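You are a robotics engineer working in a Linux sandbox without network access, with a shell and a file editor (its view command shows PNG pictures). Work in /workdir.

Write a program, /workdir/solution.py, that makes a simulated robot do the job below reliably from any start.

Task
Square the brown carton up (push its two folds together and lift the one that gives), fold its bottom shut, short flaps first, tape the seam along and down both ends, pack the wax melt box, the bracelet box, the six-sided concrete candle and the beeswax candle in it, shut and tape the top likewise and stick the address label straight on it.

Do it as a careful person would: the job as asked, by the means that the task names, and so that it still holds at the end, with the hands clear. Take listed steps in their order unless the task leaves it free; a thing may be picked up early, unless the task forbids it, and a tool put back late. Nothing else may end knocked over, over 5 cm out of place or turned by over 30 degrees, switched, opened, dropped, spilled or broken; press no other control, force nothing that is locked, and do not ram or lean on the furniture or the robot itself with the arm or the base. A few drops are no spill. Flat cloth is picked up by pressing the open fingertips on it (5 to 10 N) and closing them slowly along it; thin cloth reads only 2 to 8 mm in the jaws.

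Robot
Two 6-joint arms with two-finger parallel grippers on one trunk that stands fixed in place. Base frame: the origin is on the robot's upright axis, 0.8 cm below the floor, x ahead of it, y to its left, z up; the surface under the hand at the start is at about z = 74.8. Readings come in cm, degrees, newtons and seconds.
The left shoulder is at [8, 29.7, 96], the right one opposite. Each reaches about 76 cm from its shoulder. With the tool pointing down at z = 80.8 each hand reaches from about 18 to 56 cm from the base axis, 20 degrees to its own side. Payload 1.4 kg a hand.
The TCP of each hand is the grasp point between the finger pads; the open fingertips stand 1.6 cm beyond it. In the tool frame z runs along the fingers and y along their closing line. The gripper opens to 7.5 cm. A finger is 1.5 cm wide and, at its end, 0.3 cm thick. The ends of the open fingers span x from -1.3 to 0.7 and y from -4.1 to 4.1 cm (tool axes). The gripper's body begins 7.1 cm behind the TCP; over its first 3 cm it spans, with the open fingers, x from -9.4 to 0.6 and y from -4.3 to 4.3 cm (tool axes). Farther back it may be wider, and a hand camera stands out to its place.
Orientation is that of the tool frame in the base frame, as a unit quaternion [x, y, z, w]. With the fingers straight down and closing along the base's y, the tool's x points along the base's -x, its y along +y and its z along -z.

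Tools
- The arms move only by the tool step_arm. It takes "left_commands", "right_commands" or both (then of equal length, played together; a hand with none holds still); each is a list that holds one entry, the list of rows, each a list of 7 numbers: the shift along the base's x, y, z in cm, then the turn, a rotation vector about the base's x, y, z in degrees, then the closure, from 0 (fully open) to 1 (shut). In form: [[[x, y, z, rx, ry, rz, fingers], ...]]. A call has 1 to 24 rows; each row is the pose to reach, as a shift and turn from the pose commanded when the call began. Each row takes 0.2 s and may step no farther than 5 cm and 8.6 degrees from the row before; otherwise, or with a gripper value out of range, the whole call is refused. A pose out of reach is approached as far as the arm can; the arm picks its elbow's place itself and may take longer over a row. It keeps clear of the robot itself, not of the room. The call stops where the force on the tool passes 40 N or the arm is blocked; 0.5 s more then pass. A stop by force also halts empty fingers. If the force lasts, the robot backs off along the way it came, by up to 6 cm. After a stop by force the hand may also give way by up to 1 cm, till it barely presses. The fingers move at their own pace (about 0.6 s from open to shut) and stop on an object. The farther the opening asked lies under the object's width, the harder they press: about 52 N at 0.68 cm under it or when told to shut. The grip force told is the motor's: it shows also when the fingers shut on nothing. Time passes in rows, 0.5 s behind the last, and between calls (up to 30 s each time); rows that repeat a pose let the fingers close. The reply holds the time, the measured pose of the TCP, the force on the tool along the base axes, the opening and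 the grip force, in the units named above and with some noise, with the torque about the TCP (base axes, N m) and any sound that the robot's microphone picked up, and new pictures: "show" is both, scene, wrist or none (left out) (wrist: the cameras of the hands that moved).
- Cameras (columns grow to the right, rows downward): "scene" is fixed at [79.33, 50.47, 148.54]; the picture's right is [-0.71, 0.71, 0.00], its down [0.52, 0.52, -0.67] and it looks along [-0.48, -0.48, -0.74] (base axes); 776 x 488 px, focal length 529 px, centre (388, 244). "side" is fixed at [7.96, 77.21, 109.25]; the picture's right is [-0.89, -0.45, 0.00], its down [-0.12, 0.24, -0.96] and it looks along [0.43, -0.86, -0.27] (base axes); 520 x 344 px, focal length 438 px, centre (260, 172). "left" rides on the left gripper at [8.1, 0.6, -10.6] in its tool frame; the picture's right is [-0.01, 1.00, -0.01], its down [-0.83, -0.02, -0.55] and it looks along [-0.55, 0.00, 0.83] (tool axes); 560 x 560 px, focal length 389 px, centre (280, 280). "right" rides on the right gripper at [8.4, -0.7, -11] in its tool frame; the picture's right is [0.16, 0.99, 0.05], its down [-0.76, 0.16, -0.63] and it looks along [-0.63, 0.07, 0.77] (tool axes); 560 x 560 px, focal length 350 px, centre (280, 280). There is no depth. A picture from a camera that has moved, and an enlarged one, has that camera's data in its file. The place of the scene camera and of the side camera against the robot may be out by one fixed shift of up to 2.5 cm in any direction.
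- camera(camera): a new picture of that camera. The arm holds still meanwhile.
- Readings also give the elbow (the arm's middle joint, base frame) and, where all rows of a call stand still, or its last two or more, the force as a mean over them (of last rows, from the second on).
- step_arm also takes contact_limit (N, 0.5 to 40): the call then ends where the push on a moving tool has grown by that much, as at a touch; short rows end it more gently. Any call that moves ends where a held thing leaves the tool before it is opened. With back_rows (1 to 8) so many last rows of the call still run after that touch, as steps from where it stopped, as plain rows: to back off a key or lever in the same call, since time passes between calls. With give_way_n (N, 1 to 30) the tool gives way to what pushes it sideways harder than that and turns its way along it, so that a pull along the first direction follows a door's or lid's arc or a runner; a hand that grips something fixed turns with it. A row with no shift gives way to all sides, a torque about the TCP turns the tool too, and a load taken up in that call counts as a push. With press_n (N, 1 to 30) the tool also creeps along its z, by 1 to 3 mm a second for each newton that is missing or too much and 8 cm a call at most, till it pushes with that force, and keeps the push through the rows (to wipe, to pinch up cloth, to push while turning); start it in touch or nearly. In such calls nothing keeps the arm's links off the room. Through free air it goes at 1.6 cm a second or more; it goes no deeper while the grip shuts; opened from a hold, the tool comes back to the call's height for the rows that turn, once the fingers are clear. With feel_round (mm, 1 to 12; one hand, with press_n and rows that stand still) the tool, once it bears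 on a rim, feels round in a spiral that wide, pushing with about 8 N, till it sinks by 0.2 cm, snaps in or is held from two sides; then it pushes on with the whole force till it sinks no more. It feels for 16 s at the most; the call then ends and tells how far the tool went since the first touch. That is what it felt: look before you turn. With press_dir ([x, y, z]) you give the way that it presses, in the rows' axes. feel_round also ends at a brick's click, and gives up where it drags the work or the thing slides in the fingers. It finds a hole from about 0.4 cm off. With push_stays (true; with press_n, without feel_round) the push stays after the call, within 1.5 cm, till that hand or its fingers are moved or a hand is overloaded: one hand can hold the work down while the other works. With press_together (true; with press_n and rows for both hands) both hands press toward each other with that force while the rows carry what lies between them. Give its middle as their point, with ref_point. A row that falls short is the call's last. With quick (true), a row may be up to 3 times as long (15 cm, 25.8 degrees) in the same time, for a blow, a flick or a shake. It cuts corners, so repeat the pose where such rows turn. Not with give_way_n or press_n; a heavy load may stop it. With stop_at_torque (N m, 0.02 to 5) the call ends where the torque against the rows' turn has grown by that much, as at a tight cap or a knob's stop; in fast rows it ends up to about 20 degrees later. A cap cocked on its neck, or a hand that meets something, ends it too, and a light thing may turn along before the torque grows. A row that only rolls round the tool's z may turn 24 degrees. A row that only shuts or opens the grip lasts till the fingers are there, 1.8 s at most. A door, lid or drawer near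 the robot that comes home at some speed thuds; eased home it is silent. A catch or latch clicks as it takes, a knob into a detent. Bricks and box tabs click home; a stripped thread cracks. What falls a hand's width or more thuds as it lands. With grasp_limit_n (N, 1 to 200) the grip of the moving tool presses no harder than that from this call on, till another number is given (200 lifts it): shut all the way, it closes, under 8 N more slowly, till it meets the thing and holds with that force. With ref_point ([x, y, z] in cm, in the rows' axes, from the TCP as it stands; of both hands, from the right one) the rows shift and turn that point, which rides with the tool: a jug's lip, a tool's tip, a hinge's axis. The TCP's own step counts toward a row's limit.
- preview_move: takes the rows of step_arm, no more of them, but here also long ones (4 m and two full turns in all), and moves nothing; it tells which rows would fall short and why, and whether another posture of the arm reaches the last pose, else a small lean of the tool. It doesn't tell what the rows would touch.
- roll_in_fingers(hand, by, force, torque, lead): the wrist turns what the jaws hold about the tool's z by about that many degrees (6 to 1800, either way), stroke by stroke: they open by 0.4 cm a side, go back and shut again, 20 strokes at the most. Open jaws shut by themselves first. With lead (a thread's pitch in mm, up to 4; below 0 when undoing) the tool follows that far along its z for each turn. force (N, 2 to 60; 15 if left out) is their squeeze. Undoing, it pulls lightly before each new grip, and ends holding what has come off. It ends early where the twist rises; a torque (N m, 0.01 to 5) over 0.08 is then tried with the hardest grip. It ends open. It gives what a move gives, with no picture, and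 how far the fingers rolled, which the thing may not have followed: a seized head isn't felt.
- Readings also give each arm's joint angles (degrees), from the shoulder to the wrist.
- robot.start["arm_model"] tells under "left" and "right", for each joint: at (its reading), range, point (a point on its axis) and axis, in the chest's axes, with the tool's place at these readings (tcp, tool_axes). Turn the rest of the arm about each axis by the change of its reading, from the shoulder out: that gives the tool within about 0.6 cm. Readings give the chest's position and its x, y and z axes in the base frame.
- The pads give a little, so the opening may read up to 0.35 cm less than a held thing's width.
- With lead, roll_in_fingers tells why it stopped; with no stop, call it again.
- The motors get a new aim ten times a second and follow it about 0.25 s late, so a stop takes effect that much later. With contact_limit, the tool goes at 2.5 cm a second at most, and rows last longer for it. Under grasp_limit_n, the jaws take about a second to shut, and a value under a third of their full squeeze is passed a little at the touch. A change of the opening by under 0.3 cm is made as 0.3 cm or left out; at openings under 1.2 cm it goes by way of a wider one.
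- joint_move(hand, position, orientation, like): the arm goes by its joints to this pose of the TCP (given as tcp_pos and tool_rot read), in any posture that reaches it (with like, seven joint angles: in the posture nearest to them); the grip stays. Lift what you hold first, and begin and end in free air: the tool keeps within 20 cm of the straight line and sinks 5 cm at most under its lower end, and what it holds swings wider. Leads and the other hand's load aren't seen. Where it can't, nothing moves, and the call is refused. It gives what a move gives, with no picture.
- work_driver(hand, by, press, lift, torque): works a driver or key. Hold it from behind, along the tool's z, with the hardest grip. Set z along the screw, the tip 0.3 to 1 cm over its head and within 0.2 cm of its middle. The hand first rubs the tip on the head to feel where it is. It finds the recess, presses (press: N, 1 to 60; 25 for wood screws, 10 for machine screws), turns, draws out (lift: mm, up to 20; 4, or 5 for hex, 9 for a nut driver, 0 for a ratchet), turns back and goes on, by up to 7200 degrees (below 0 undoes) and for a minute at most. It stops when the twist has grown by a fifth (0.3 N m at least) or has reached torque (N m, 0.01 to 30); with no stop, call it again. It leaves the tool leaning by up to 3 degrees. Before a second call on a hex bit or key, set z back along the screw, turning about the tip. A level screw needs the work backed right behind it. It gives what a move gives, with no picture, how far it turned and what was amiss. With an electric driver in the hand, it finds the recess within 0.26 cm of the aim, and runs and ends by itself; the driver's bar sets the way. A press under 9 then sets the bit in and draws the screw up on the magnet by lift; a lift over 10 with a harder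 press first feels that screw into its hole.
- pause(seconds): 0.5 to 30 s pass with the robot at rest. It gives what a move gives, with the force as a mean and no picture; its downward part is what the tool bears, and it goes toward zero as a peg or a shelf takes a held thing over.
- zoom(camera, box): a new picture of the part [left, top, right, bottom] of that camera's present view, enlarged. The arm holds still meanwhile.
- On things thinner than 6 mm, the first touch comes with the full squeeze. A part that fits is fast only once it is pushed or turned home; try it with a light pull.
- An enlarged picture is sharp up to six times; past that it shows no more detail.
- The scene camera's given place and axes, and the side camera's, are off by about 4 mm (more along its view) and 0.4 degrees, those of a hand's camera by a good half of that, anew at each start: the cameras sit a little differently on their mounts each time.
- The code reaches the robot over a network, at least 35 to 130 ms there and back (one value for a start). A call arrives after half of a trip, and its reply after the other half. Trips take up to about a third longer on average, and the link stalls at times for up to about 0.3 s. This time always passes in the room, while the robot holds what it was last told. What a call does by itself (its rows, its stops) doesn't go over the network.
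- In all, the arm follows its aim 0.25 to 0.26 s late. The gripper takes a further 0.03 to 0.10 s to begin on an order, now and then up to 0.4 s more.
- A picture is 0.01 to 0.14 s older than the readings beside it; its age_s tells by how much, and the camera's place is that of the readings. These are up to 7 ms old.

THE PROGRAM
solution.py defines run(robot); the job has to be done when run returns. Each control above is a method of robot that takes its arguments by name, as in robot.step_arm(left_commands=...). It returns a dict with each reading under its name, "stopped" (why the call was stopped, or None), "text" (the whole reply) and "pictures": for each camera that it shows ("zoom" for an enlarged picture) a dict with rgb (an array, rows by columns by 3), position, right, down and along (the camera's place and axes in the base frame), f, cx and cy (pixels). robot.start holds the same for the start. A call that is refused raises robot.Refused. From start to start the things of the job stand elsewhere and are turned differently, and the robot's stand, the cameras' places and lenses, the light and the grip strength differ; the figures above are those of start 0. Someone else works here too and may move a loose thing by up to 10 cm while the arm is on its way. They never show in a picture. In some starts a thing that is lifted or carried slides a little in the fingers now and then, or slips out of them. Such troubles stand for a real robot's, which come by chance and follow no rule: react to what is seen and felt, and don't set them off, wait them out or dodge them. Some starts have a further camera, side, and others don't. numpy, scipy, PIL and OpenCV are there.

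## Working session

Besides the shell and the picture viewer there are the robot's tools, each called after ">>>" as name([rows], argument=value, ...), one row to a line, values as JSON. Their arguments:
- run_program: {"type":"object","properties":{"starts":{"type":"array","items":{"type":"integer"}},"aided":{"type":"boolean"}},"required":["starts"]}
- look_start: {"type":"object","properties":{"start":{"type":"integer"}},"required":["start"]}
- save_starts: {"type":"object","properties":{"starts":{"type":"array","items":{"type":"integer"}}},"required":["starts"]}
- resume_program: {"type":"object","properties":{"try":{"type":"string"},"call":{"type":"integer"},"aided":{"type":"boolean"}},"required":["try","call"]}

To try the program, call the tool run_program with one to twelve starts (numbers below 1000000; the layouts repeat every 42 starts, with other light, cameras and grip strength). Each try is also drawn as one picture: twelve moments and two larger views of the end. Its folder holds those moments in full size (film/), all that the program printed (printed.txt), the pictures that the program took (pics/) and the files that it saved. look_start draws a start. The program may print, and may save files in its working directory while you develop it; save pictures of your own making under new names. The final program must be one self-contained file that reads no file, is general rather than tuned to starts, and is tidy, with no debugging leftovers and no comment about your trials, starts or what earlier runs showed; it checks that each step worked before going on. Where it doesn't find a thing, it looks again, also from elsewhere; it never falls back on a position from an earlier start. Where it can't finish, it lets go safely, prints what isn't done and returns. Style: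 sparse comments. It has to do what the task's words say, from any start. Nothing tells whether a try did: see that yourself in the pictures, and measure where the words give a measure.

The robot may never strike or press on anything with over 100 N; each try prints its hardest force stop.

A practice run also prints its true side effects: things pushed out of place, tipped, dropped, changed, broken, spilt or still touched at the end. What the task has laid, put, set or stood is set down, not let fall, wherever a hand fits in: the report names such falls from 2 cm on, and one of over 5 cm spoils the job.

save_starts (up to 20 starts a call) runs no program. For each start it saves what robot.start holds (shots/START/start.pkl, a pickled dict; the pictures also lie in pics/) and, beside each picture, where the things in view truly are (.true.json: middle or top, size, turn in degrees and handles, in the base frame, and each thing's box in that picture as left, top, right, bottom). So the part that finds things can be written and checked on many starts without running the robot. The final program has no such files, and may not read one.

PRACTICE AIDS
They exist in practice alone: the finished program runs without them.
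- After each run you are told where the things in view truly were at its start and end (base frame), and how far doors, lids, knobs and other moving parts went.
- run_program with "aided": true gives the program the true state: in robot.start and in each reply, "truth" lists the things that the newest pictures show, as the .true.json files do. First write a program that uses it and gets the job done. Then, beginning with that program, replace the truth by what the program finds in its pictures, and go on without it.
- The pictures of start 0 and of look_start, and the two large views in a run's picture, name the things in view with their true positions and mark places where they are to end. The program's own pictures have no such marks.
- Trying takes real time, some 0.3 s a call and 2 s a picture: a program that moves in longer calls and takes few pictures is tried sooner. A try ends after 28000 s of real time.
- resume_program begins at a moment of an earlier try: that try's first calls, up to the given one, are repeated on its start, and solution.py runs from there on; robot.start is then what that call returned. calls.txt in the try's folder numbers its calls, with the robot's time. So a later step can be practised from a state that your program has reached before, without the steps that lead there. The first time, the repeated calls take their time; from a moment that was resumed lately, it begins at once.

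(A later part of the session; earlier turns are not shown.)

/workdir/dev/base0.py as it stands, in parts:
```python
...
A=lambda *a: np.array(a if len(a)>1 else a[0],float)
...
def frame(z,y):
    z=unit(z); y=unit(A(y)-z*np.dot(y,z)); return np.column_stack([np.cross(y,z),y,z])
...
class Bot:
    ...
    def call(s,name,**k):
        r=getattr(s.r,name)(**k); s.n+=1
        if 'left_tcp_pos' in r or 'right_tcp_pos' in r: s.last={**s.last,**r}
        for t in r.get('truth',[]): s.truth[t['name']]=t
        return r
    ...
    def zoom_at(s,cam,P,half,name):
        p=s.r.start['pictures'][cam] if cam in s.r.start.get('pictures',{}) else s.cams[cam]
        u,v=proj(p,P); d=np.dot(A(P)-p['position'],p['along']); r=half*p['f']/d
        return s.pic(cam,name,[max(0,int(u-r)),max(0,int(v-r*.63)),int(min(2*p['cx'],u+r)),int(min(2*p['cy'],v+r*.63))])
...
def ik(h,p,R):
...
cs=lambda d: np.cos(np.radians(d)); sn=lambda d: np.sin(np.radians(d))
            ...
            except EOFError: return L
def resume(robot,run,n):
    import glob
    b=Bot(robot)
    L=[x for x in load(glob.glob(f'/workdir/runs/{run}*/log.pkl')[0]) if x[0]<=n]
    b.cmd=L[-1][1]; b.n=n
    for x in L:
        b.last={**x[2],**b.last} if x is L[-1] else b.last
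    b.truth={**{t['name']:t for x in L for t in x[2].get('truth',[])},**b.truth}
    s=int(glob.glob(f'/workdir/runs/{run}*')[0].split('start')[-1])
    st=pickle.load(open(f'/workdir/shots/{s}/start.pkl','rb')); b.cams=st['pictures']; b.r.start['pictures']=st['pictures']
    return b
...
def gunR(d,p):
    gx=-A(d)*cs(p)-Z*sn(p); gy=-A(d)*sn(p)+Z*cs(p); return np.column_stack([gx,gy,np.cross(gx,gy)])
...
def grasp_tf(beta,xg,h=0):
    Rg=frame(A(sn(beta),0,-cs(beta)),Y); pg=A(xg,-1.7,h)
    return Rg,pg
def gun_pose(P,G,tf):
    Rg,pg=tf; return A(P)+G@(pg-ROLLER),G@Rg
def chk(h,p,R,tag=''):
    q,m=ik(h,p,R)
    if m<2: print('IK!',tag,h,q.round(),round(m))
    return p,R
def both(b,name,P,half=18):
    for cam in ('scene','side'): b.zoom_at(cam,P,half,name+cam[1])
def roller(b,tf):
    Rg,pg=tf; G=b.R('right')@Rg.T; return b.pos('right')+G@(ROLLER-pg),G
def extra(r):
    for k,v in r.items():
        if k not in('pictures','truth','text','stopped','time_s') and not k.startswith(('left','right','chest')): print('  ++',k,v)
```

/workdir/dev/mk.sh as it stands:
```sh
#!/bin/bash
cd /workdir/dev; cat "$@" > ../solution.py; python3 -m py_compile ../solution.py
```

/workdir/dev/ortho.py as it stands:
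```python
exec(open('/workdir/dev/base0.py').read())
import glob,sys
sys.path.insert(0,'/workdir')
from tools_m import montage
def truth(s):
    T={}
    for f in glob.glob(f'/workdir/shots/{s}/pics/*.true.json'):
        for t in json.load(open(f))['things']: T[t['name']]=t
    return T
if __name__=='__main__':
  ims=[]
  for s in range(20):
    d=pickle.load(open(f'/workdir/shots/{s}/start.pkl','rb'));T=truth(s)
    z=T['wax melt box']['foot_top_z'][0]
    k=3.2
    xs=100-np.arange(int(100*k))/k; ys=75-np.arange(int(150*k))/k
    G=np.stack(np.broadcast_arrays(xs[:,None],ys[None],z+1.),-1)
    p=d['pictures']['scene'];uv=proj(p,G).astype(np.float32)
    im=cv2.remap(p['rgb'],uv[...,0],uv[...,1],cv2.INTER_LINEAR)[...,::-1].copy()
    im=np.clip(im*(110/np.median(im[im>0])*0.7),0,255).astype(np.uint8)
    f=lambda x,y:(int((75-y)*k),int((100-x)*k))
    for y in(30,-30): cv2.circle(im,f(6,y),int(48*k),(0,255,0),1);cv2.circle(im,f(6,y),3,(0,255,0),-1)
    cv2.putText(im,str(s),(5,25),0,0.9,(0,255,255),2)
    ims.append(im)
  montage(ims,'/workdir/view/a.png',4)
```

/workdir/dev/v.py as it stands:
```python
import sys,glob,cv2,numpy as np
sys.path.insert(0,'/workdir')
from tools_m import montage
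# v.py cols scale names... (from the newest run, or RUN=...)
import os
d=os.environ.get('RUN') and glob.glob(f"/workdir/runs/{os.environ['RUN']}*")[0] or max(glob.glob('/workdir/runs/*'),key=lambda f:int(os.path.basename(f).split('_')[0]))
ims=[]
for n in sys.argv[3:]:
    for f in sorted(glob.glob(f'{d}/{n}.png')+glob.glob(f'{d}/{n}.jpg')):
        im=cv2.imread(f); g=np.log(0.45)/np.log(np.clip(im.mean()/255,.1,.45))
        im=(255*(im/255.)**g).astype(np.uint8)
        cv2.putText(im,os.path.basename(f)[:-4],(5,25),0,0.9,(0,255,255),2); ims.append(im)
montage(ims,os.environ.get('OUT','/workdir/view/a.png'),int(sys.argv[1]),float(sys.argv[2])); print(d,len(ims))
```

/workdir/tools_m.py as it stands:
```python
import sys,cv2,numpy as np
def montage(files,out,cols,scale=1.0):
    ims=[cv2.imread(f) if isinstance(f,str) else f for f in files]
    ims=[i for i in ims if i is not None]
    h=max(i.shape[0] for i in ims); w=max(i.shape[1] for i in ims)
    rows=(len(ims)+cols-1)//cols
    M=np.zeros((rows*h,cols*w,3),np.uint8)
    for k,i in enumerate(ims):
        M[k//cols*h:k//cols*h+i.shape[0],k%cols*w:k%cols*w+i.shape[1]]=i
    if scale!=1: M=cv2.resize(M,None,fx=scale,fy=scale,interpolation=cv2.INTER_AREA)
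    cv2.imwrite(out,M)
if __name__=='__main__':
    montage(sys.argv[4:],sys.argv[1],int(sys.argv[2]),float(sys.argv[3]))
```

>>> run_program(starts=[12], aided=true)

```text
start 12: the program ran to its end; ended at 47 s after 31 calls; force stops 0; side effects: parcel carton left bottom is still touched; parcel tape gun is still touched; picture: runs/017_start12/film.png
truly, at the start (base frame, cm): brown carton middle [50.4, 17.7, 74.2], turned -124.0 degrees; wax melt box middle [55.1, 44.9, 75.3], turned -83.0 degrees; brown carton inside top [46.5, 20.3, 81.8], turned -124.0 degrees; bracelet box middle [67.8, 42.5, 75.5], turned -145.0 degrees; six-sided concrete candle middle [68.4, 34.1, 76.1], turned 65.0 degrees; beeswax candle middle [48.0, 52.2, 77.8], turned -32.0 degrees; address label middle [51.3, -36.8, 81.5], turned -96.0 degrees; brown carton right bottom flap middle [33.1, 7.5, 74.4], turned to -0.0 degrees (shut 90.0, open 0.0); brown carton back bottom flap middle [34.5, 10.3, 75.1], turned to 0.0 degrees (shut 90.0, open 0.0); brown carton right wall middle [40.4, 2.7, 74.4], turned to 2.0 degrees (shut 90.0, open 0.0); brown carton back wall middle [42.1, 5.2, 75.1], turned to 178.0 degrees (shut 90.0, open 0.0); brown carton left bottom flap middle [44.8, 25.0, 74.8], turned to 0.0 degrees (shut 90.0, open 0.0); brown carton right top flap middle [47.7, -2.2, 74.4], turned to -0.0 degrees (shut 90.0, open 0.0); brown carton front bottom flap middle [42.8, 22.7, 74.2], turned to 0.0 degrees (shut 90.0, open 0.0); brown carton back top flap middle [49.7, 0.1, 75.1], turned to 0.0 degrees (shut 90.0, open 0.0); red tape gun middle [45.5, -20.4, 76.9], turned 5.0 degrees
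truly, at the end (base frame, cm): brown carton middle [50.4, 17.6, 74.2], turned -124.0 degrees; wax melt box middle [55.1, 44.9, 75.3], turned -83.0 degrees; brown carton inside top [46.5, 20.3, 81.8], turned -124.0 degrees; bracelet box middle [67.8, 42.5, 75.5], turned -145.0 degrees; six-sided concrete candle middle [68.4, 34.1, 76.1], turned 65.0 degrees; beeswax candle middle [48.0, 52.2, 77.8], turned -32.0 degrees; address label middle [51.3, -36.8, 81.5], turned -96.0 degrees; brown carton left bottom flap middle [44.8, 25.0, 74.8], turned to 0.5 degrees (shut 90.0, open 0.0); brown carton front bottom flap middle [42.8, 22.7, 74.2], turned to -0.0 degrees (shut 90.0, open 0.0); red tape gun middle [41.1, -3.0, 89.4], turned 31.0 degrees; brown carton left wall middle [52.1, 20.1, 74.8], turned to 2.0 degrees (shut 90.0, open 0.0); brown carton back bottom flap middle [34.5, 10.3, 75.1], turned to 0.0 degrees (shut 90.0, open 0.0); brown carton right wall middle [40.4, 2.7, 74.4], turned to 2.0 degrees (shut 90.0, open 0.0); brown carton back wall middle [42.1, 5.2, 75.1], turned to 178.0 degrees (shut 90.0, open 0.0); brown carton left top flap middle [59.4, 15.3, 74.8], turned to 0.4 degrees (shut 90.0, open 0.0); brown carton right top flap middle [47.7, -2.2, 74.4], turned to -0.1 degrees (shut 90.0, open 0.0)
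truly, parts that move: brown carton right bottom flap turns from 90 (shut) to 0 (open) degrees: -0 at the start, -0 to -0 on the way, -0 at the end; brown carton back bottom flap turns from 90 (shut) to 0 (open) degrees: 0 at the start, 0 to 0 on the way, 0 at the end; brown carton right wall turns from 90 (shut) to 0 (open) degrees: 2 at the start, 2 to 2 on the way, 2 at the end; brown carton back wall turns from 90 (shut) to 0 (open) degrees: 178 at the start, 178 to 178 on the way, 178 at the end; brown carton left bottom flap turns from 90 (shut) to 0 (open) degrees: 0 at the start, 0 to 0.5 on the way, 0.5 at the end; brown carton right top flap turns from 90 (shut) to 0 (open) degrees: -0 at the start, -0.1 to -0 on the way, -0.1 at the end; brown carton front bottom flap turns from 90 (shut) to 0 (open) degrees: 0 at the start, 0 to 0 on the way, -0 at the end; brown carton back top flap turns from 90 (shut) to 0 (open) degrees: 0 at the start, 0 to 0.6 on the way, 0.5 at the end
0.3  2.5  0.7] F [-2.8 -0.5  1.4] w 2.18 58.1 q [ 14.  23. 143. -23.  96.   7.]
7 shut r p [ 40.09 -22.3   76.21] e [-1.02 -0.16 -0.5 ] er [-0.3  2.5  0.7] F [-2.7 -1.1  0.7] w 2.18 57.8 q [ 14.  23. 143. -23.  96.   7.]
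8 up r p [ 39.82 -22.37  85.68] e [-1.29 -0.23 -1.03] er [-0.7  3.3  0.6] F [ 0.5 -1.1 -9.6] w 2.18 58.1 q [ 14.   3. 136.   4.  96.   7.]
[ 60.21 -23.72  85.22] [ 60.04 -24.2   86.9 ]
{'name': 'red tape gun', 'centre': [45.2, -20.4, 86.2], 'size': [30.7, 12.5, 5.8], 'yaw': 5.0, 'tilt': 1, 'foot_top_z': [83.0, 89.4], 'handles': [[36.0, -23.0, 86.4]]}
11 cmd [55.   8.  88.4] 10 at [55.1  7.3 86.1] p 14.3 F [3.1, -0.1, -2.0] T [-0.19, 0.41, -0.1] 2.18
12 cmd [55.   8.  82.4] 45 at [54.5  6.9 81.1] p 47.9 F [-10.8, -2.4, -4.5] T [0.01, 0.23, 0.02] 2.18
16 cmd [55.   8.  79.4] 45 at [54.3  6.7 78. ] p 48.6 F [0.4, -1.3, -0.9] T [-0.04, 0.39, 0.03] 2.18
17 cmd [55.   8.  78.4] 45 at [54.3  6.8 77.1] p 48.5 F [0.4, -1.5, -0.8] T [-0.03, 0.4, 0.02] 2.18
18 cmd [55.   8.  77.4] 45 at [55.1  7.3 77. ] p 46.0 F [1.2, 0.2, 1.0] T [-0.1, 0.04, -0.12] 2.18
19 cmd [55.   8.  76.4] 45 at [55.5  8.  76.9] p 44.0 F [0.1, -0.1, 3.0] T [-0.07, -0.09, -0.13] 2.18
20 cmd [55.   8.  75.4] 45 at [55.7  8.8 76.8] p 42.1 F [-0.4, -0.9, 5.4] T [0.06, -0.27, -0.12] 2.18
21 cmd [55.   8.  74.4] 45 at [56.1  9.4 76.8] p 39.9 F [-1.1, 0.7, 4.7] T [0.29, -0.36, -0.03] 2.18
CALL 23
24 cmd [53.4  6.9 74.4] 45 at [55.   8.6 76.8] p 38.4 F [6.1, 1.6, 2.6] T [0.39, -0.59, -0.07] 2.18
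25 cmd [51.7  5.7 74.4] 45 at [53.4  7.5 76.8] p 38.5 F [5.4, 1.5, 1.0] T [0.38, -0.56, -0.1] 2.18
26 cmd [50.1  4.6 74.4] 45 at [51.7  6.3 76.8] p 38.5 F [6.6, 2.1, 2.1] T [0.42, -0.57, -0.06] 2.18
27 cmd [48.4  3.4 74.4] 45 at [50.1  5.2 76.8] p 38.5 F [4.8, 0.9, 0.6] T [0.41, -0.57, -0.02] 2.18
28 cmd [46.8  2.3 74.4] 45 at [48.4  3.9 76.7] p 38.6 F [5.0, 1.9, 1.4] T [0.38, -0.56, -0.05] 2.18
29 cmd [45.2  1.1 74.4] 45 at [46.9  2.8 76.7] p 38.6 F [5.5, 0.8, 0.1] T [0.42, -0.61, -0.02] 2.18
CALL 31 ['brown carton', 'wax melt box', 'brown carton inside', 'bracelet box', 'six-sided concrete candle', 'beeswax candle', 'address label', 'brown carton right bottom flap', 'brown carton back bottom flap', 'brown carton right wall', 'brown carton back wall', 'brown carton left bottom flap', 'brown carton right top flap', 'brown carton front bottom flap', 'brown carton back top flap', 'red tape gun', 'brown carton left wall', 'brown carton left top flap', 'label feeder', 'brown carton front top flap']
```

```bash
cd /workdir && python3 dev/v.py 3 0.75 '?c' '?i'
```

```text
/workdir/runs/017_start12 8
```

View /workdir/view/a.png

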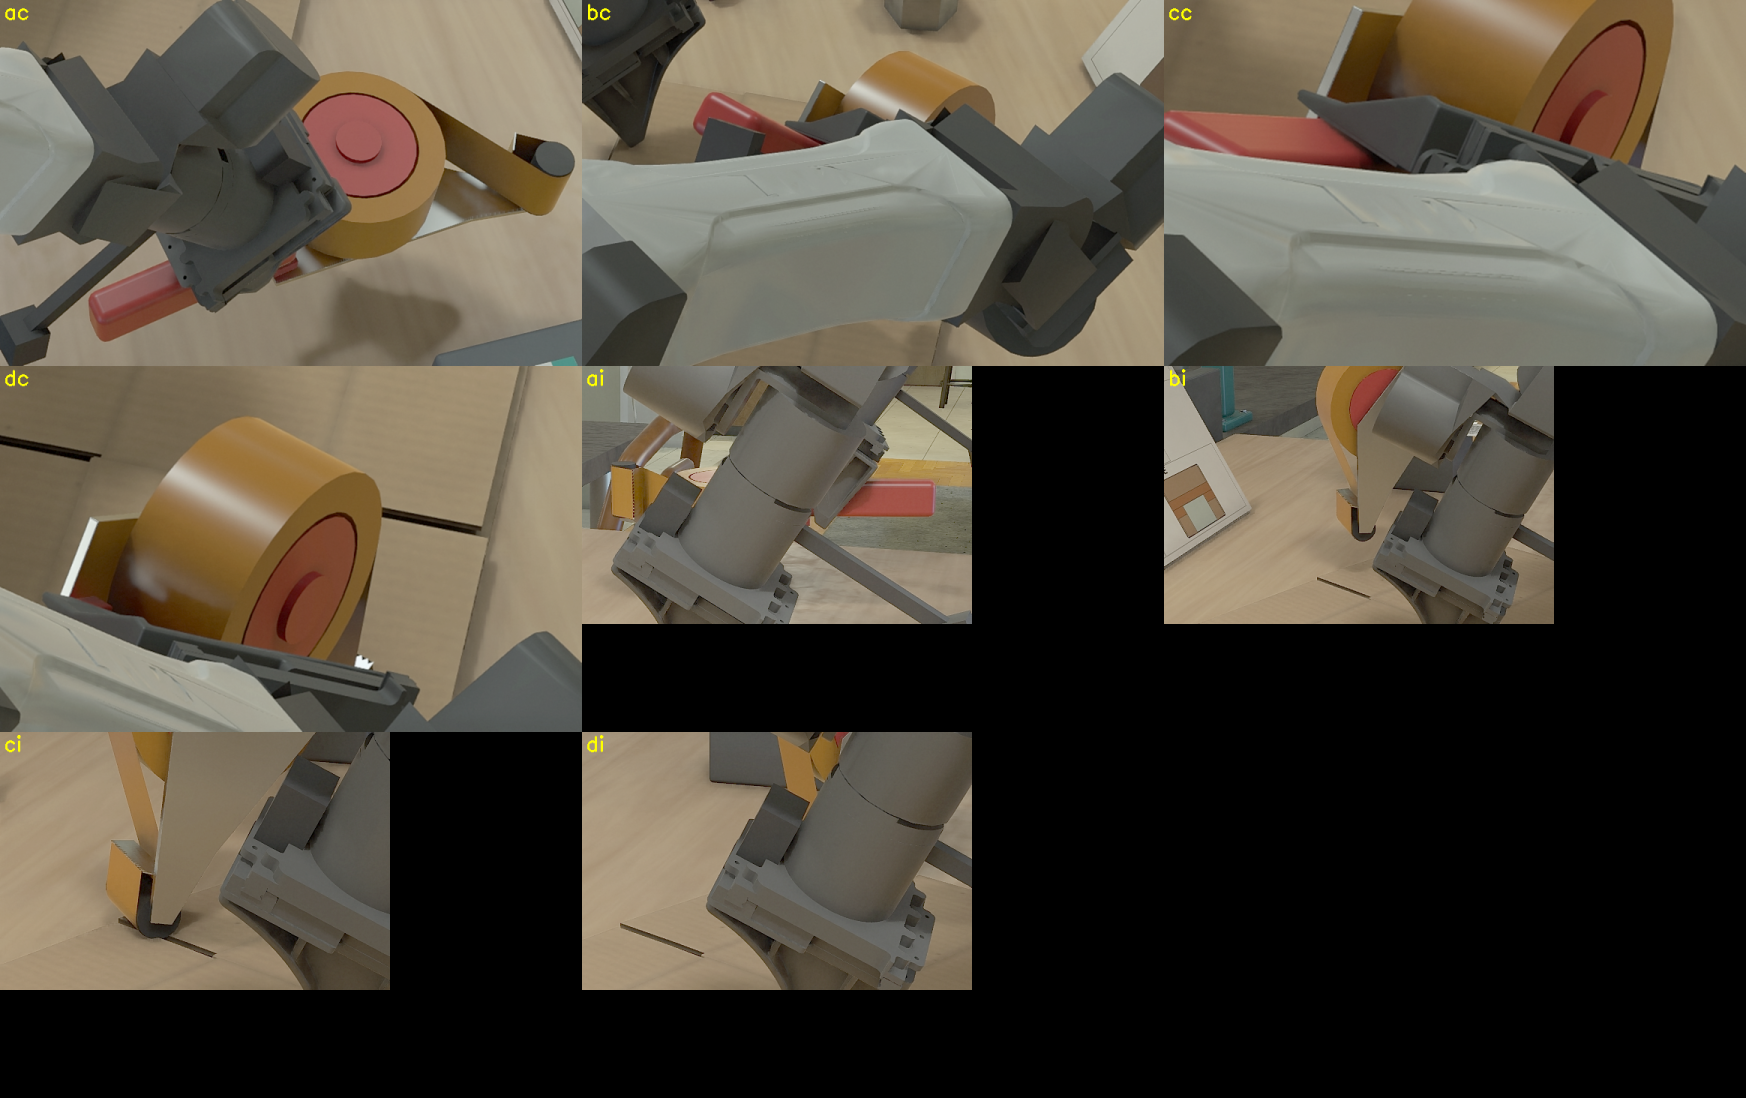

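```bash
cd /workdir && cat runs/017*/calls.txt | head -40 | cut -c1-150 | tail -22; cat > dev/e7.py <<'E'
def run(robot):
    b=resume(robot,'017',31)
    zt=74.0
    tf=grasp_tf(40,-6,-.7)
    d=-A(cs(35),sn(35),0); S=A(55,8,zt+1.2+1.2)
    def go(P,pitch,**k):
        r=b.go(right=(*chk('right',*gun_pose(P,gunR(d,pitch),tf)),1),hold=3,**k); extra(r)
        Pm,G=roller(b,tf)
        print(b.n,'cmd',P.round(1),pitch,'at',Pm.round(1),'p',np.degrees(np.arcsin(-G[2,0])).round(1),'roll',np.degrees(np.arcsin(G[2,2])).round(1),'F',b.last['right_contact_force'],'T',b.last['right_torque'],b.last['right_grip_width'])
    RL=frame(-Z*cs(20)+sn(20)*A(.95,-.3,0),Y)
    b.go(left=[(b.cmd['left'][0]+Z*5,None,None),(A(30,45,95),RL,0)])
    both(b,'a',S+3*Z+d*6,12)
    go(S+3*Z+d*12,45)
    both(b,'b',S+3*Z+d*6,12)
    go(S+3*Z+d*5,45)
    for z in (0,-2,-4,-6): go(S+z*Z+d*(5-z*.3),45-z*1.5,v=.5)
    b.call('pause',seconds=2)
    both(b,'c',S+3*Z+d*6,12)
    for s in (3,6,9): go(S-6*Z+d*(7+s),54,v=.5)
    both(b,'d',S+3*Z+d*6,12)
    print('CALL',b.n,b.truth['brown carton'])
E
dev/mk.sh base0.py e7.py
```

```text
10 15.1 s zoom
11 19.1 s step_arm
12 21.3 s step_arm
13 23.9 s step_arm
14 24.0 s zoom
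15 24.1 s zoom
16 26.5 s step_arm
17 28.1 s step_arm
18 29.7 s step_arm
19 31.3 s step_arm
20 32.9 s step_arm
21 34.5 s step_arm
22 34.6 s zoom
23 34.7 s zoom
24 36.7 s step_arm
25 38.7 s step_arm
26 40.7 s step_arm
27 42.7 s step_arm
28 44.7 s step_arm
29 46.7 s step_arm
30 46.8 s zoom
31 46.9 s zoom
```

>>> resume_program(try="017_start12", call=31, aided=true)

```text
start 12: the program ran to its end; ended at 72 s after 19 calls; force stops 0; side effects: parcel tape gun is still touched; picture: runs/018_start12/film.png
truly, at the start (base frame, cm): brown carton middle [50.4, 17.7, 74.2], turned -124.0 degrees; wax melt box middle [55.1, 44.9, 75.3], turned -83.0 degrees; brown carton inside top [46.5, 20.3, 81.8], turned -124.0 degrees; bracelet box middle [67.8, 42.5, 75.5], turned -145.0 degrees; six-sided concrete candle middle [68.4, 34.1, 76.1], turned 65.0 degrees; beeswax candle middle [48.0, 52.2, 77.8], turned -32.0 degrees; address label middle [51.3, -36.8, 81.5], turned -96.0 degrees; brown carton right bottom flap middle [33.1, 7.5, 74.4], turned to -0.0 degrees (shut 90.0, open 0.0); brown carton back bottom flap middle [34.5, 10.3, 75.1], turned to 0.0 degrees (shut 90.0, open 0.0); brown carton right wall middle [40.4, 2.7, 74.4], turned to 2.0 degrees (shut 90.0, open 0.0); brown carton back wall middle [42.1, 5.2, 75.1], turned to 178.0 degrees (shut 90.0, open 0.0); brown carton left bottom flap middle [44.8, 25.0, 74.8], turned to 0.0 degrees (shut 90.0, open 0.0); brown carton right top flap middle [47.7, -2.2, 74.4], turned to -0.0 degrees (shut 90.0, open 0.0); brown carton front bottom flap middle [42.8, 22.7, 74.2], turned to 0.0 degrees (shut 90.0, open 0.0); brown carton back top flap middle [49.7, 0.1, 75.1], turned to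 0.0 degrees (shut 90.0, open 0.0); red tape gun middle [45.5, -20.4, 76.9], turned 5.0 degrees
truly, at the end (base frame, cm): brown carton middle [50.4, 17.6, 74.5], turned -124.0 degrees; wax melt box middle [55.1, 44.9, 75.3], turned -83.0 degrees; brown carton inside top [46.4, 20.0, 82.2], turned -124.0 degrees; bracelet box middle [67.8, 42.5, 75.5], turned -145.0 degrees; six-sided concrete candle middle [68.4, 34.1, 76.1], turned 65.0 degrees; beeswax candle middle [48.0, 52.2, 77.8], turned -32.0 degrees; address label middle [51.3, -36.8, 81.5], turned -96.0 degrees; red tape gun middle [40.5, -2.8, 89.0], turned 37.0 degrees; brown carton right wall middle [40.4, 2.7, 74.2], turned to 2.0 degrees (shut 90.0, open 0.0); brown carton back wall middle [42.1, 5.2, 74.9], turned to 178.0 degrees (shut 90.0, open 0.0); brown carton right top flap middle [47.7, -2.2, 74.2], turned to 0.0 degrees (shut 90.0, open 0.0); brown carton right bottom flap middle [33.1, 7.5, 74.2], turned to -0.0 degrees (shut 90.0, open 0.0); brown carton back top flap middle [49.7, 0.1, 74.9], turned to 0.4 degrees (shut 90.0, open 0.0); brown carton back bottom flap middle [34.5, 10.2, 74.9], turned to 0.0 degrees (shut 90.0, open 0.0); brown carton left bottom flap middle [44.8, 25.0, 75.3], turned to 0.4 degrees (shut 90.0, open 0.0); brown carton front top flap middle [58.0, 12.5, 74.5], turned to 0.1 degrees (shut 90.0, open 0.0)
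truly, parts that move: brown carton right bottom flap turns from 90 (shut) to 0 (open) degrees: -0 at the start, -0 to -0 on the way, -0 at the end; brown carton back bottom flap turns from 90 (shut) to 0 (open) degrees: 0 at the start, 0 to 0 on the way, 0 at the end; brown carton right wall turns from 90 (shut) to 0 (open) degrees: 2 at the start, 2 to 2 on the way, 2 at the end; brown carton back wall turns from 90 (shut) to 0 (open) degrees: 178 at the start, 178 to 178 on the way, 178 at the end; brown carton left bottom flap turns from 90 (shut) to 0 (open) degrees: 0 at the start, 0 to 0.5 on the way, 0.4 at the end; brown carton right top flap turns from 90 (shut) to 0 (open) degrees: -0 at the start, -0.1 to -0 on the way, 0 at the end; brown carton front bottom flap turns from 90 (shut) to 0 (open) degrees: 0 at the start, -0.1 to 0 on the way, -0.1 at the end; brown carton back top flap turns from 90 (shut) to 0 (open) degrees: 0 at the start, 0 to 0.6 on the way, 0.4 at the end
35 cmd [45.2  1.1 79.4] 45 at [44.6  0.  77.9] p 47.5 roll 0.9 F [-2.0, 0.3, -7.5] T [0.05, 0.19, 0.09] 2.18
38 cmd [50.9  5.1 79.4] 45 at [50.4  4.  78.1] p 47.4 roll 1.0 F [-8.7, -1.3, -4.3] T [0.08, 0.2, 0.06] 2.18
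39 cmd [50.9  5.1 76.4] 45.0 at [51.2  5.2 76.9] p 44.0 roll 0.1 F [-0.7, -0.4, 3.5] T [-0.03, -0.08, -0.08] 2.18
40 cmd [50.4  4.8 74.4] 48.0 at [51.7  6.3 76.7] p 42.7 roll -0.5 F [-5.6, -0.8, 5.3] T [0.2, -0.51, -0.15] 2.18
41 cmd [49.9  4.4 72.4] 51.0 at [51.9  7.5 76.4] p 41.5 roll -1.6 F [-5.0, -2.1, 7.6] T [0.39, -0.87, -0.16] 2.18
42 cmd [49.4  4.1 70.4] 54.0 at [52.3  8.5 76.1] p 40.3 roll -2.3 F [-3.3, -1.8, 13.3] T [0.53, -1.27, -0.16] 2.18
46 cmd [46.8  2.3 70.4] 54 at [50.3  6.8 75.9] p 39.2 roll -1.4 F [3.6, 1.6, 7.2] T [0.82, -1.29, -0.01] 2.21
47 cmd [44.4  0.5 70.4] 54 at [47.9  5.  75.8] p 39.3 roll -1.4 F [3.5, 1.9, 7.0] T [0.83, -1.28, -0.06] 2.23
48 cmd [41.9 -1.2 70.4] 54 at [45.4  3.3 75.7] p 39.5 roll -1.6 F [3.8, 1.2, 7.2] T [0.8, -1.28, -0.06] 2.23
CALL 50 {'name': 'brown carton', 'centre': [50.4, 17.6, 74.5], 'size': [21.0, 10.6, 0.4], 'yaw': -124.0, 'tilt': 2, 'foot_top_z': [74.0, 75.1]}
```

```bash
cd /workdir && python3 dev/v.py 2 1.0 'ai' 'bi' 'ci' 'di'
```

```text
/workdir/runs/018_start12 4
```

View /workdir/view/a.png

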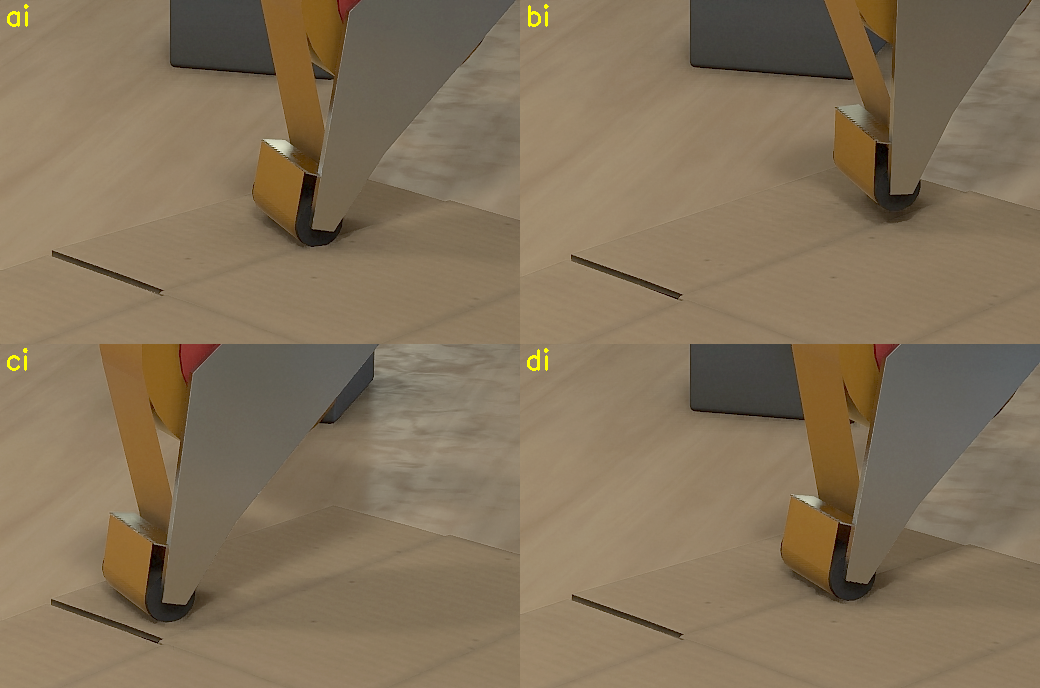

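```bash
cd /workdir && cat > dev/t1.py <<'E'
exec(open('/workdir/dev/base0.py').read())
tf=grasp_tf(40,-6,-.7)
for P in (A(34,0,76),A(30,6,76),A(38,-3,76)):
  for hd in (-20,0,20,35,50,70):
    d=-A(cs(hd),sn(hd),0)
    print(P,hd,[int(ik('right',*gun_pose(P,gunR(d,p),tf))[1]) for p in (10,20,60,70,80,90,100,110,120,128)])
E
python3 dev/t1.py
```

```text
[34.  0. 76.] -20 [-18, -10, -33, -35, -36, -36, -36, -35, -33, -31]
[34.  0. 76.] 0 [-64, -45, -12, -13, -13, -11, -10, -7, -4, -1]
[34.  0. 76.] 20 [-87, -65, 14, 15, 15, 16, 15, -7, -51, -85]
[34.  0. 76.] 35 [-43, 0, 30, 32, 25, 8, -14, -54, -99, -131]
[34.  0. 76.] 50 [6, 9, 25, 14, 0, -18, -49, -93, -134, -165]
[34.  0. 76.] 70 [-12, -6, -8, -17, -38, -52, -91, -128, -164, -191]
[30.  6. 76.] -20 [0, -17, -41, -44, -45, -47, -48, -48, -48, -48]
[30.  6. 76.] 0 [-37, -16, -22, -24, -25, -25, -24, -22, -20, -17]
[30.  6. 76.] 20 [-73, -51, 0, 0, 0, 1, 2, 4, -33, -68]
[30.  6. 76.] 35 [-69, -35, 22, 22, 23, 22, 0, -44, -90, -124]
[30.  6. 76.] 50 [-1, 10, 29, 30, 14, -5, -43, -91, -134, -166]
[30.  6. 76.] 70 [0, 10, 4, -5, -24, -52, -94, -136, -174, -203]
[38. -3. 76.] -20 [-32, -11, -26, -28, -29, -29, -28, -26, -24, -21]
[38. -3. 76.] 0 [-74, -55, -4, -5, -4, -3, -1, 0, -3, -40]
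[38. -3. 76.] 20 [-73, -38, 26, 26, 26, 21, 1, -35, -81, -115]
[38. -3. 76.] 35 [2, 8, 28, 28, 13, -4, -34, -81, -124, -156]
[38. -3. 76.] 50 [8, 14, 12, 2, -11, -34, -73, -115, -155, -184]
[38. -3. 76.] 70 [-22, -17, -20, -31, -42, -74, -109, -144, -178, -203]
```

```bash
cd /workdir && cat > dev/e7.py <<'E'
def run(robot):
    b=resume(robot,'018',35)
    zt=74.0
    tf=grasp_tf(40,-6,-.7)
    d=-A(cs(27),sn(27),0); S=A(36,5,zt+1.2+1.2)
    def go(P,pitch,**k):
        r=b.go(right=(*chk('right',*gun_pose(P,gunR(d,pitch),tf)),1),hold=3,**k); extra(r)
        Pm,G=roller(b,tf)
        print(b.n,'cmd',P.round(1),pitch,'at',Pm.round(1),'p',np.degrees(np.arctan2(-G[2,0],G[2,1])).round(1),'roll',np.degrees(np.arcsin(G[2,2])).round(1),'F',b.last['right_contact_force'],'T',b.last['right_torque'],b.last['right_grip_width'])
    for p in (70,90,103):
        go(S+3*Z,p); go(S-2.5*Z,p,v=.5); go(S-2.5*Z+d*5,p,v=.5)
        b.zoom_at('side',S+2*Z,10,f'p{p:03d}')
        go(S+3*Z+d*5,p)
E
dev/mk.sh base0.py e7.py; sed -i "s/def resume(robot,run,n):/def resume(robot,run,n):/" dev/base0.py
```

```text
(no output)
```

>>> resume_program(try="018_start12", call=35, aided=true)

```text
start 12: the program ran to its end; ended at 82 s after 15 calls; force stops 0; side effects: parcel tape gun is still touched; picture: runs/019_start12/film.png
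truly, at the start (base frame, cm): brown carton middle [50.4, 17.7, 74.2], turned -124.0 degrees; wax melt box middle [55.1, 44.9, 75.3], turned -83.0 degrees; brown carton inside top [46.5, 20.3, 81.8], turned -124.0 degrees; bracelet box middle [67.8, 42.5, 75.5], turned -145.0 degrees; six-sided concrete candle middle [68.4, 34.1, 76.1], turned 65.0 degrees; beeswax candle middle [48.0, 52.2, 77.8], turned -32.0 degrees; address label middle [51.3, -36.8, 81.5], turned -96.0 degrees; brown carton right bottom flap middle [33.1, 7.5, 74.4], turned to -0.0 degrees (shut 90.0, open 0.0); brown carton back bottom flap middle [34.5, 10.3, 75.1], turned to 0.0 degrees (shut 90.0, open 0.0); brown carton right wall middle [40.4, 2.7, 74.4], turned to 2.0 degrees (shut 90.0, open 0.0); brown carton back wall middle [42.1, 5.2, 75.1], turned to 178.0 degrees (shut 90.0, open 0.0); brown carton left bottom flap middle [44.8, 25.0, 74.8], turned to 0.0 degrees (shut 90.0, open 0.0); brown carton right top flap middle [47.7, -2.2, 74.4], turned to -0.0 degrees (shut 90.0, open 0.0); brown carton front bottom flap middle [42.8, 22.7, 74.2], turned to 0.0 degrees (shut 90.0, open 0.0); brown carton back top flap middle [49.7, 0.1, 75.1], turned to 0.0 degrees (shut 90.0, open 0.0); red tape gun middle [45.5, -20.4, 76.9], turned 5.0 degrees
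truly, at the end (base frame, cm): brown carton middle [51.1, 17.7, 74.2], turned -126.0 degrees; wax melt box middle [55.1, 44.9, 75.3], turned -83.0 degrees; brown carton inside top [47.3, 20.4, 81.9], turned -126.0 degrees; bracelet box middle [67.8, 42.5, 75.5], turned -145.0 degrees; six-sided concrete candle middle [68.4, 34.1, 76.1], turned 65.0 degrees; beeswax candle middle [48.0, 52.2, 77.8], turned -32.0 degrees; address label middle [51.3, -36.8, 81.5], turned -96.0 degrees; red tape gun middle [37.5, 3.6, 91.4], turned -123.0 degrees; brown carton back wall middle [42.3, 5.5, 75.1], turned to 178.0 degrees (shut 90.0, open 0.0); brown carton back bottom flap middle [34.9, 10.9, 75.1], turned to 0.4 degrees (shut 90.0, open 0.0); brown carton right bottom flap middle [33.4, 8.2, 74.4], turned to -0.0 degrees (shut 90.0, open 0.0); brown carton right wall middle [40.5, 3.1, 74.4], turned to 2.0 degrees (shut 90.0, open 0.0); brown carton back top flap middle [49.7, 0.2, 75.1], turned to 0.4 degrees (shut 90.0, open 0.0); brown carton right top flap middle [47.6, -2.0, 74.4], turned to 0.0 degrees (shut 90.0, open 0.0); brown carton front bottom flap middle [43.7, 23.0, 74.2], turned to -0.0 degrees (shut 90.0, open 0.0); brown carton left bottom flap middle [45.8, 25.2, 74.8], turned to 0.4 degrees (shut 90.0, open 0.0)
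truly, parts that move: brown carton right bottom flap turns from 90 (shut) to 0 (open) degrees: -0 at the start, -0 to -0 on the way, -0 at the end; brown carton back bottom flap turns from 90 (shut) to 0 (open) degrees: 0 at the start, 0 to 0.4 on the way, 0.4 at the end; brown carton right wall turns from 90 (shut) to 0 (open) degrees: 2 at the start, 2 to 2 on the way, 2 at the end; brown carton back wall turns from 90 (shut) to 0 (open) degrees: 178 at the start, 178 to 178 on the way, 178 at the end; brown carton left bottom flap turns from 90 (shut) to 0 (open) degrees: 0 at the start, 0 to 0.5 on the way, 0.4 at the end; brown carton right top flap turns from 90 (shut) to 0 (open) degrees: -0 at the start, -0.1 to -0 on the way, 0 at the end; brown carton front bottom flap turns from 90 (shut) to 0 (open) degrees: 0 at the start, -0.1 to 0 on the way, -0 at the end; brown carton back top flap turns from 90 (shut) to 0 (open) degrees: 0 at the start, 0 to 0.4 on the way, 0.4 at the end
36 cmd [36.   5.  79.4] 70 at [35.6  3.9 78.4] p 71.8 roll 1.5 F [-4.5, -0.9, -6.6] T [0.13, 0.14, 0.11] 2.18
37 cmd [36.   5.  73.9] 70 at [35.7  7.5 76.3] p 67.5 roll -4.7 F [-0.5, -1.0, 12.5] T [-0.3, -0.09, -0.09] 2.18
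38 cmd [31.5  2.7 73.9] 70 at [32.4  5.6 76.2] p 64.9 roll -4.0 F [3.5, 0.8, 4.5] T [0.32, -0.26, 0.07] 2.18
40 cmd [31.5  2.7 79.4] 70 at [31.   1.5 78.4] p 72.0 roll 1.5 F [-0.8, -0.7, -8.2] T [0.13, 0.17, 0.07] 2.18
41 cmd [36.   5.  79.4] 90 at [36.6  3.7 78.5] p 90.3 roll 3.0 F [2.1, 1.4, -1.5] T [0.01, 0.02, -0.04] 2.18
42 cmd [36.   5.  73.9] 90 at [33.3  5.5 75.7] p 94.3 roll -3.4 F [0.5, -1.1, 8.7] T [-0.58, 0.49, 0.12] 2.18
43 cmd [31.5  2.7 73.9] 90 at [29.   4.  75.6] p 93.7 roll -4.8 F [6.6, 0.4, 5.3] T [-0.31, 0.49, 0.09] 2.18
45 cmd [31.5  2.7 79.4] 90 at [31.4  1.8 78.5] p 91.3 roll 1.5 F [0.3, 0.7, -7.2] T [0.16, 0.12, -0.02] 2.18
IK!  right [ 30.  72.  14. 104.  39.  95.] -39
46 !! right hand out of reach, approached as far as the arm can row 3 (row 3: joint 4 at its end (1 is at the shoulder); short by 0.5 cm and 1.0 degrees)
46 cmd [36.   5.  79.4] 103 at [36.1  4.1 78.3] p 97.1 roll 1.9 F [-8.4, -3.4, -4.5] T [0.13, 0.08, -0.04] 2.18
IK!  right [30. 78. 14. 98. 39. 95.] -24
47 cmd [36.   5.  73.9] 103 at [31.2  4.  75.5] p 106.0 roll -2.0 F [10.1, 2.9, 5.9] T [-0.65, 0.71, 0.14] 2.18
48 cmd [31.5  2.7 73.9] 103 at [28.1  1.8 74.7] p 103.5 roll -1.3 F [9.6, 2.8, 3.0] T [-0.46, 0.42, 0.09] 2.18
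IK!  right [30. 53. 49. 87. 39. 95.] -2
50 cmd [31.5  2.7 79.4] 103 at [30.4  1.3 78.3] p 99.5 roll 1.7 F [2.0, 0.5, -6.1] T [0.2, 0.07, -0.04] 2.18
```

```bash
cd /workdir && python3 dev/v.py 3 0.9 'p???'; RUN=003 OUT=view/b.png python3 dev/v.py 2 1.0 'card?' 'card'
```

```text
/workdir/runs/019_start12 3
/workdir/runs/003_start8 4
```

View /workdir/view/a.png

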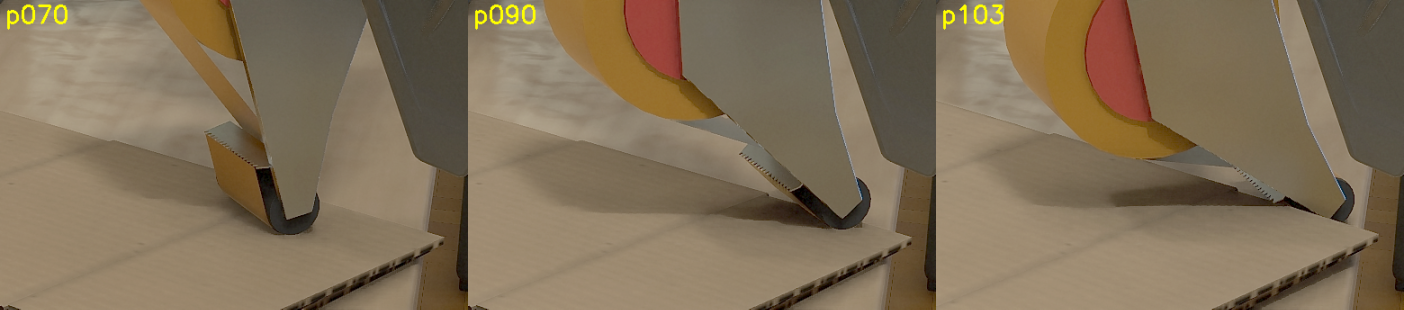

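View /workdir/view/b.png

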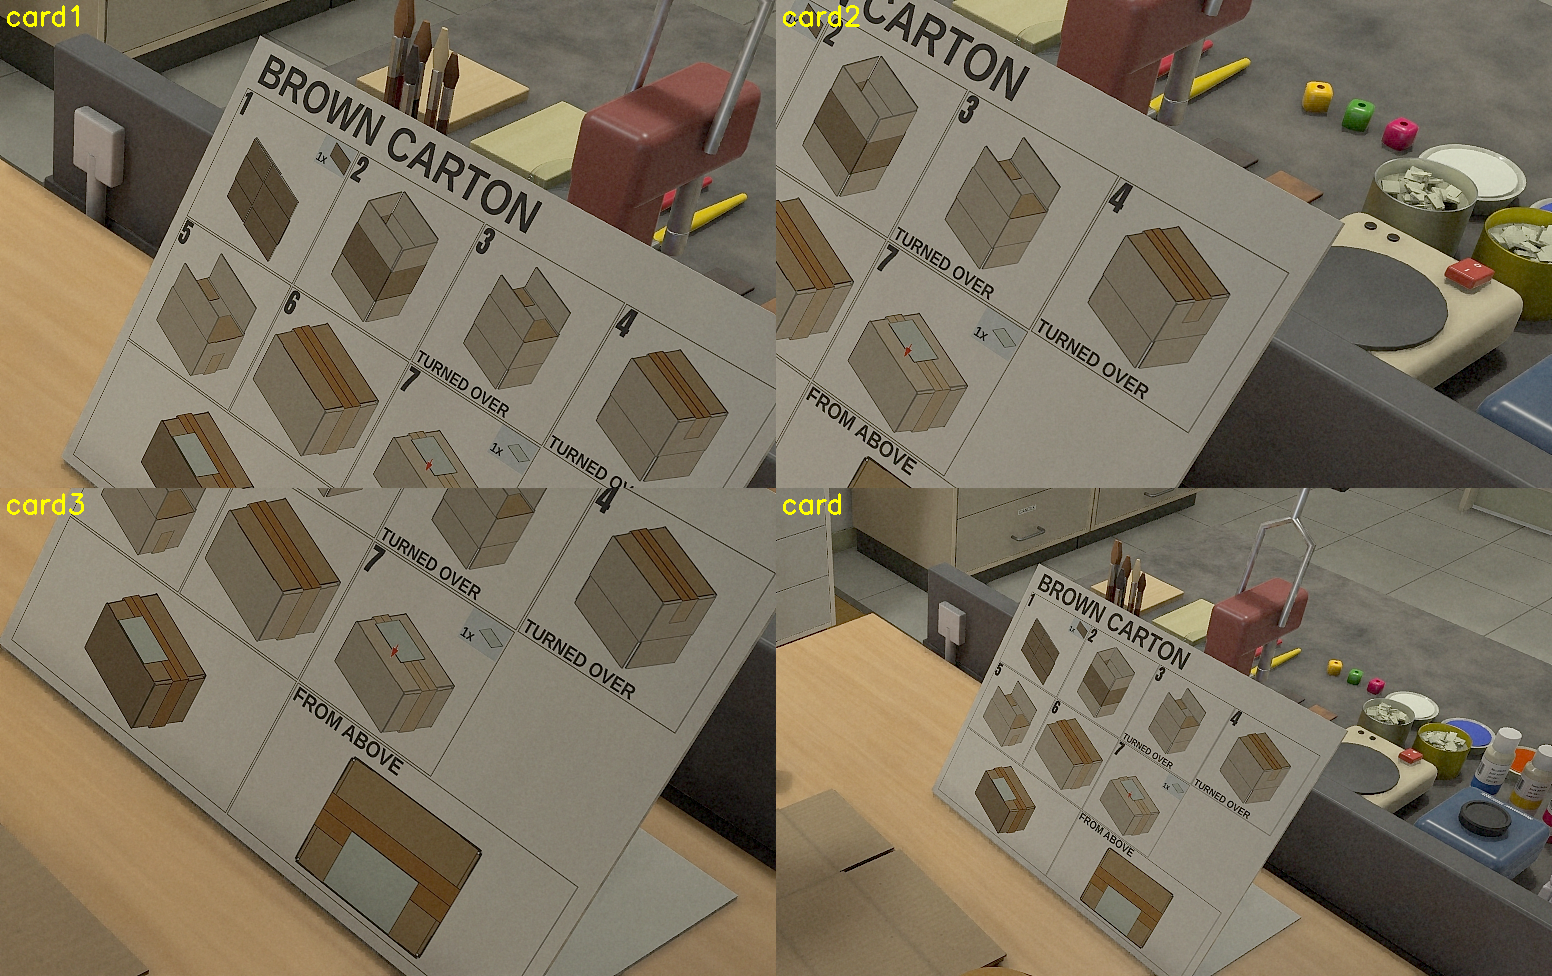

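```bash
cd /workdir
python3 dev/ortho.py
```

```text
(no output)
```

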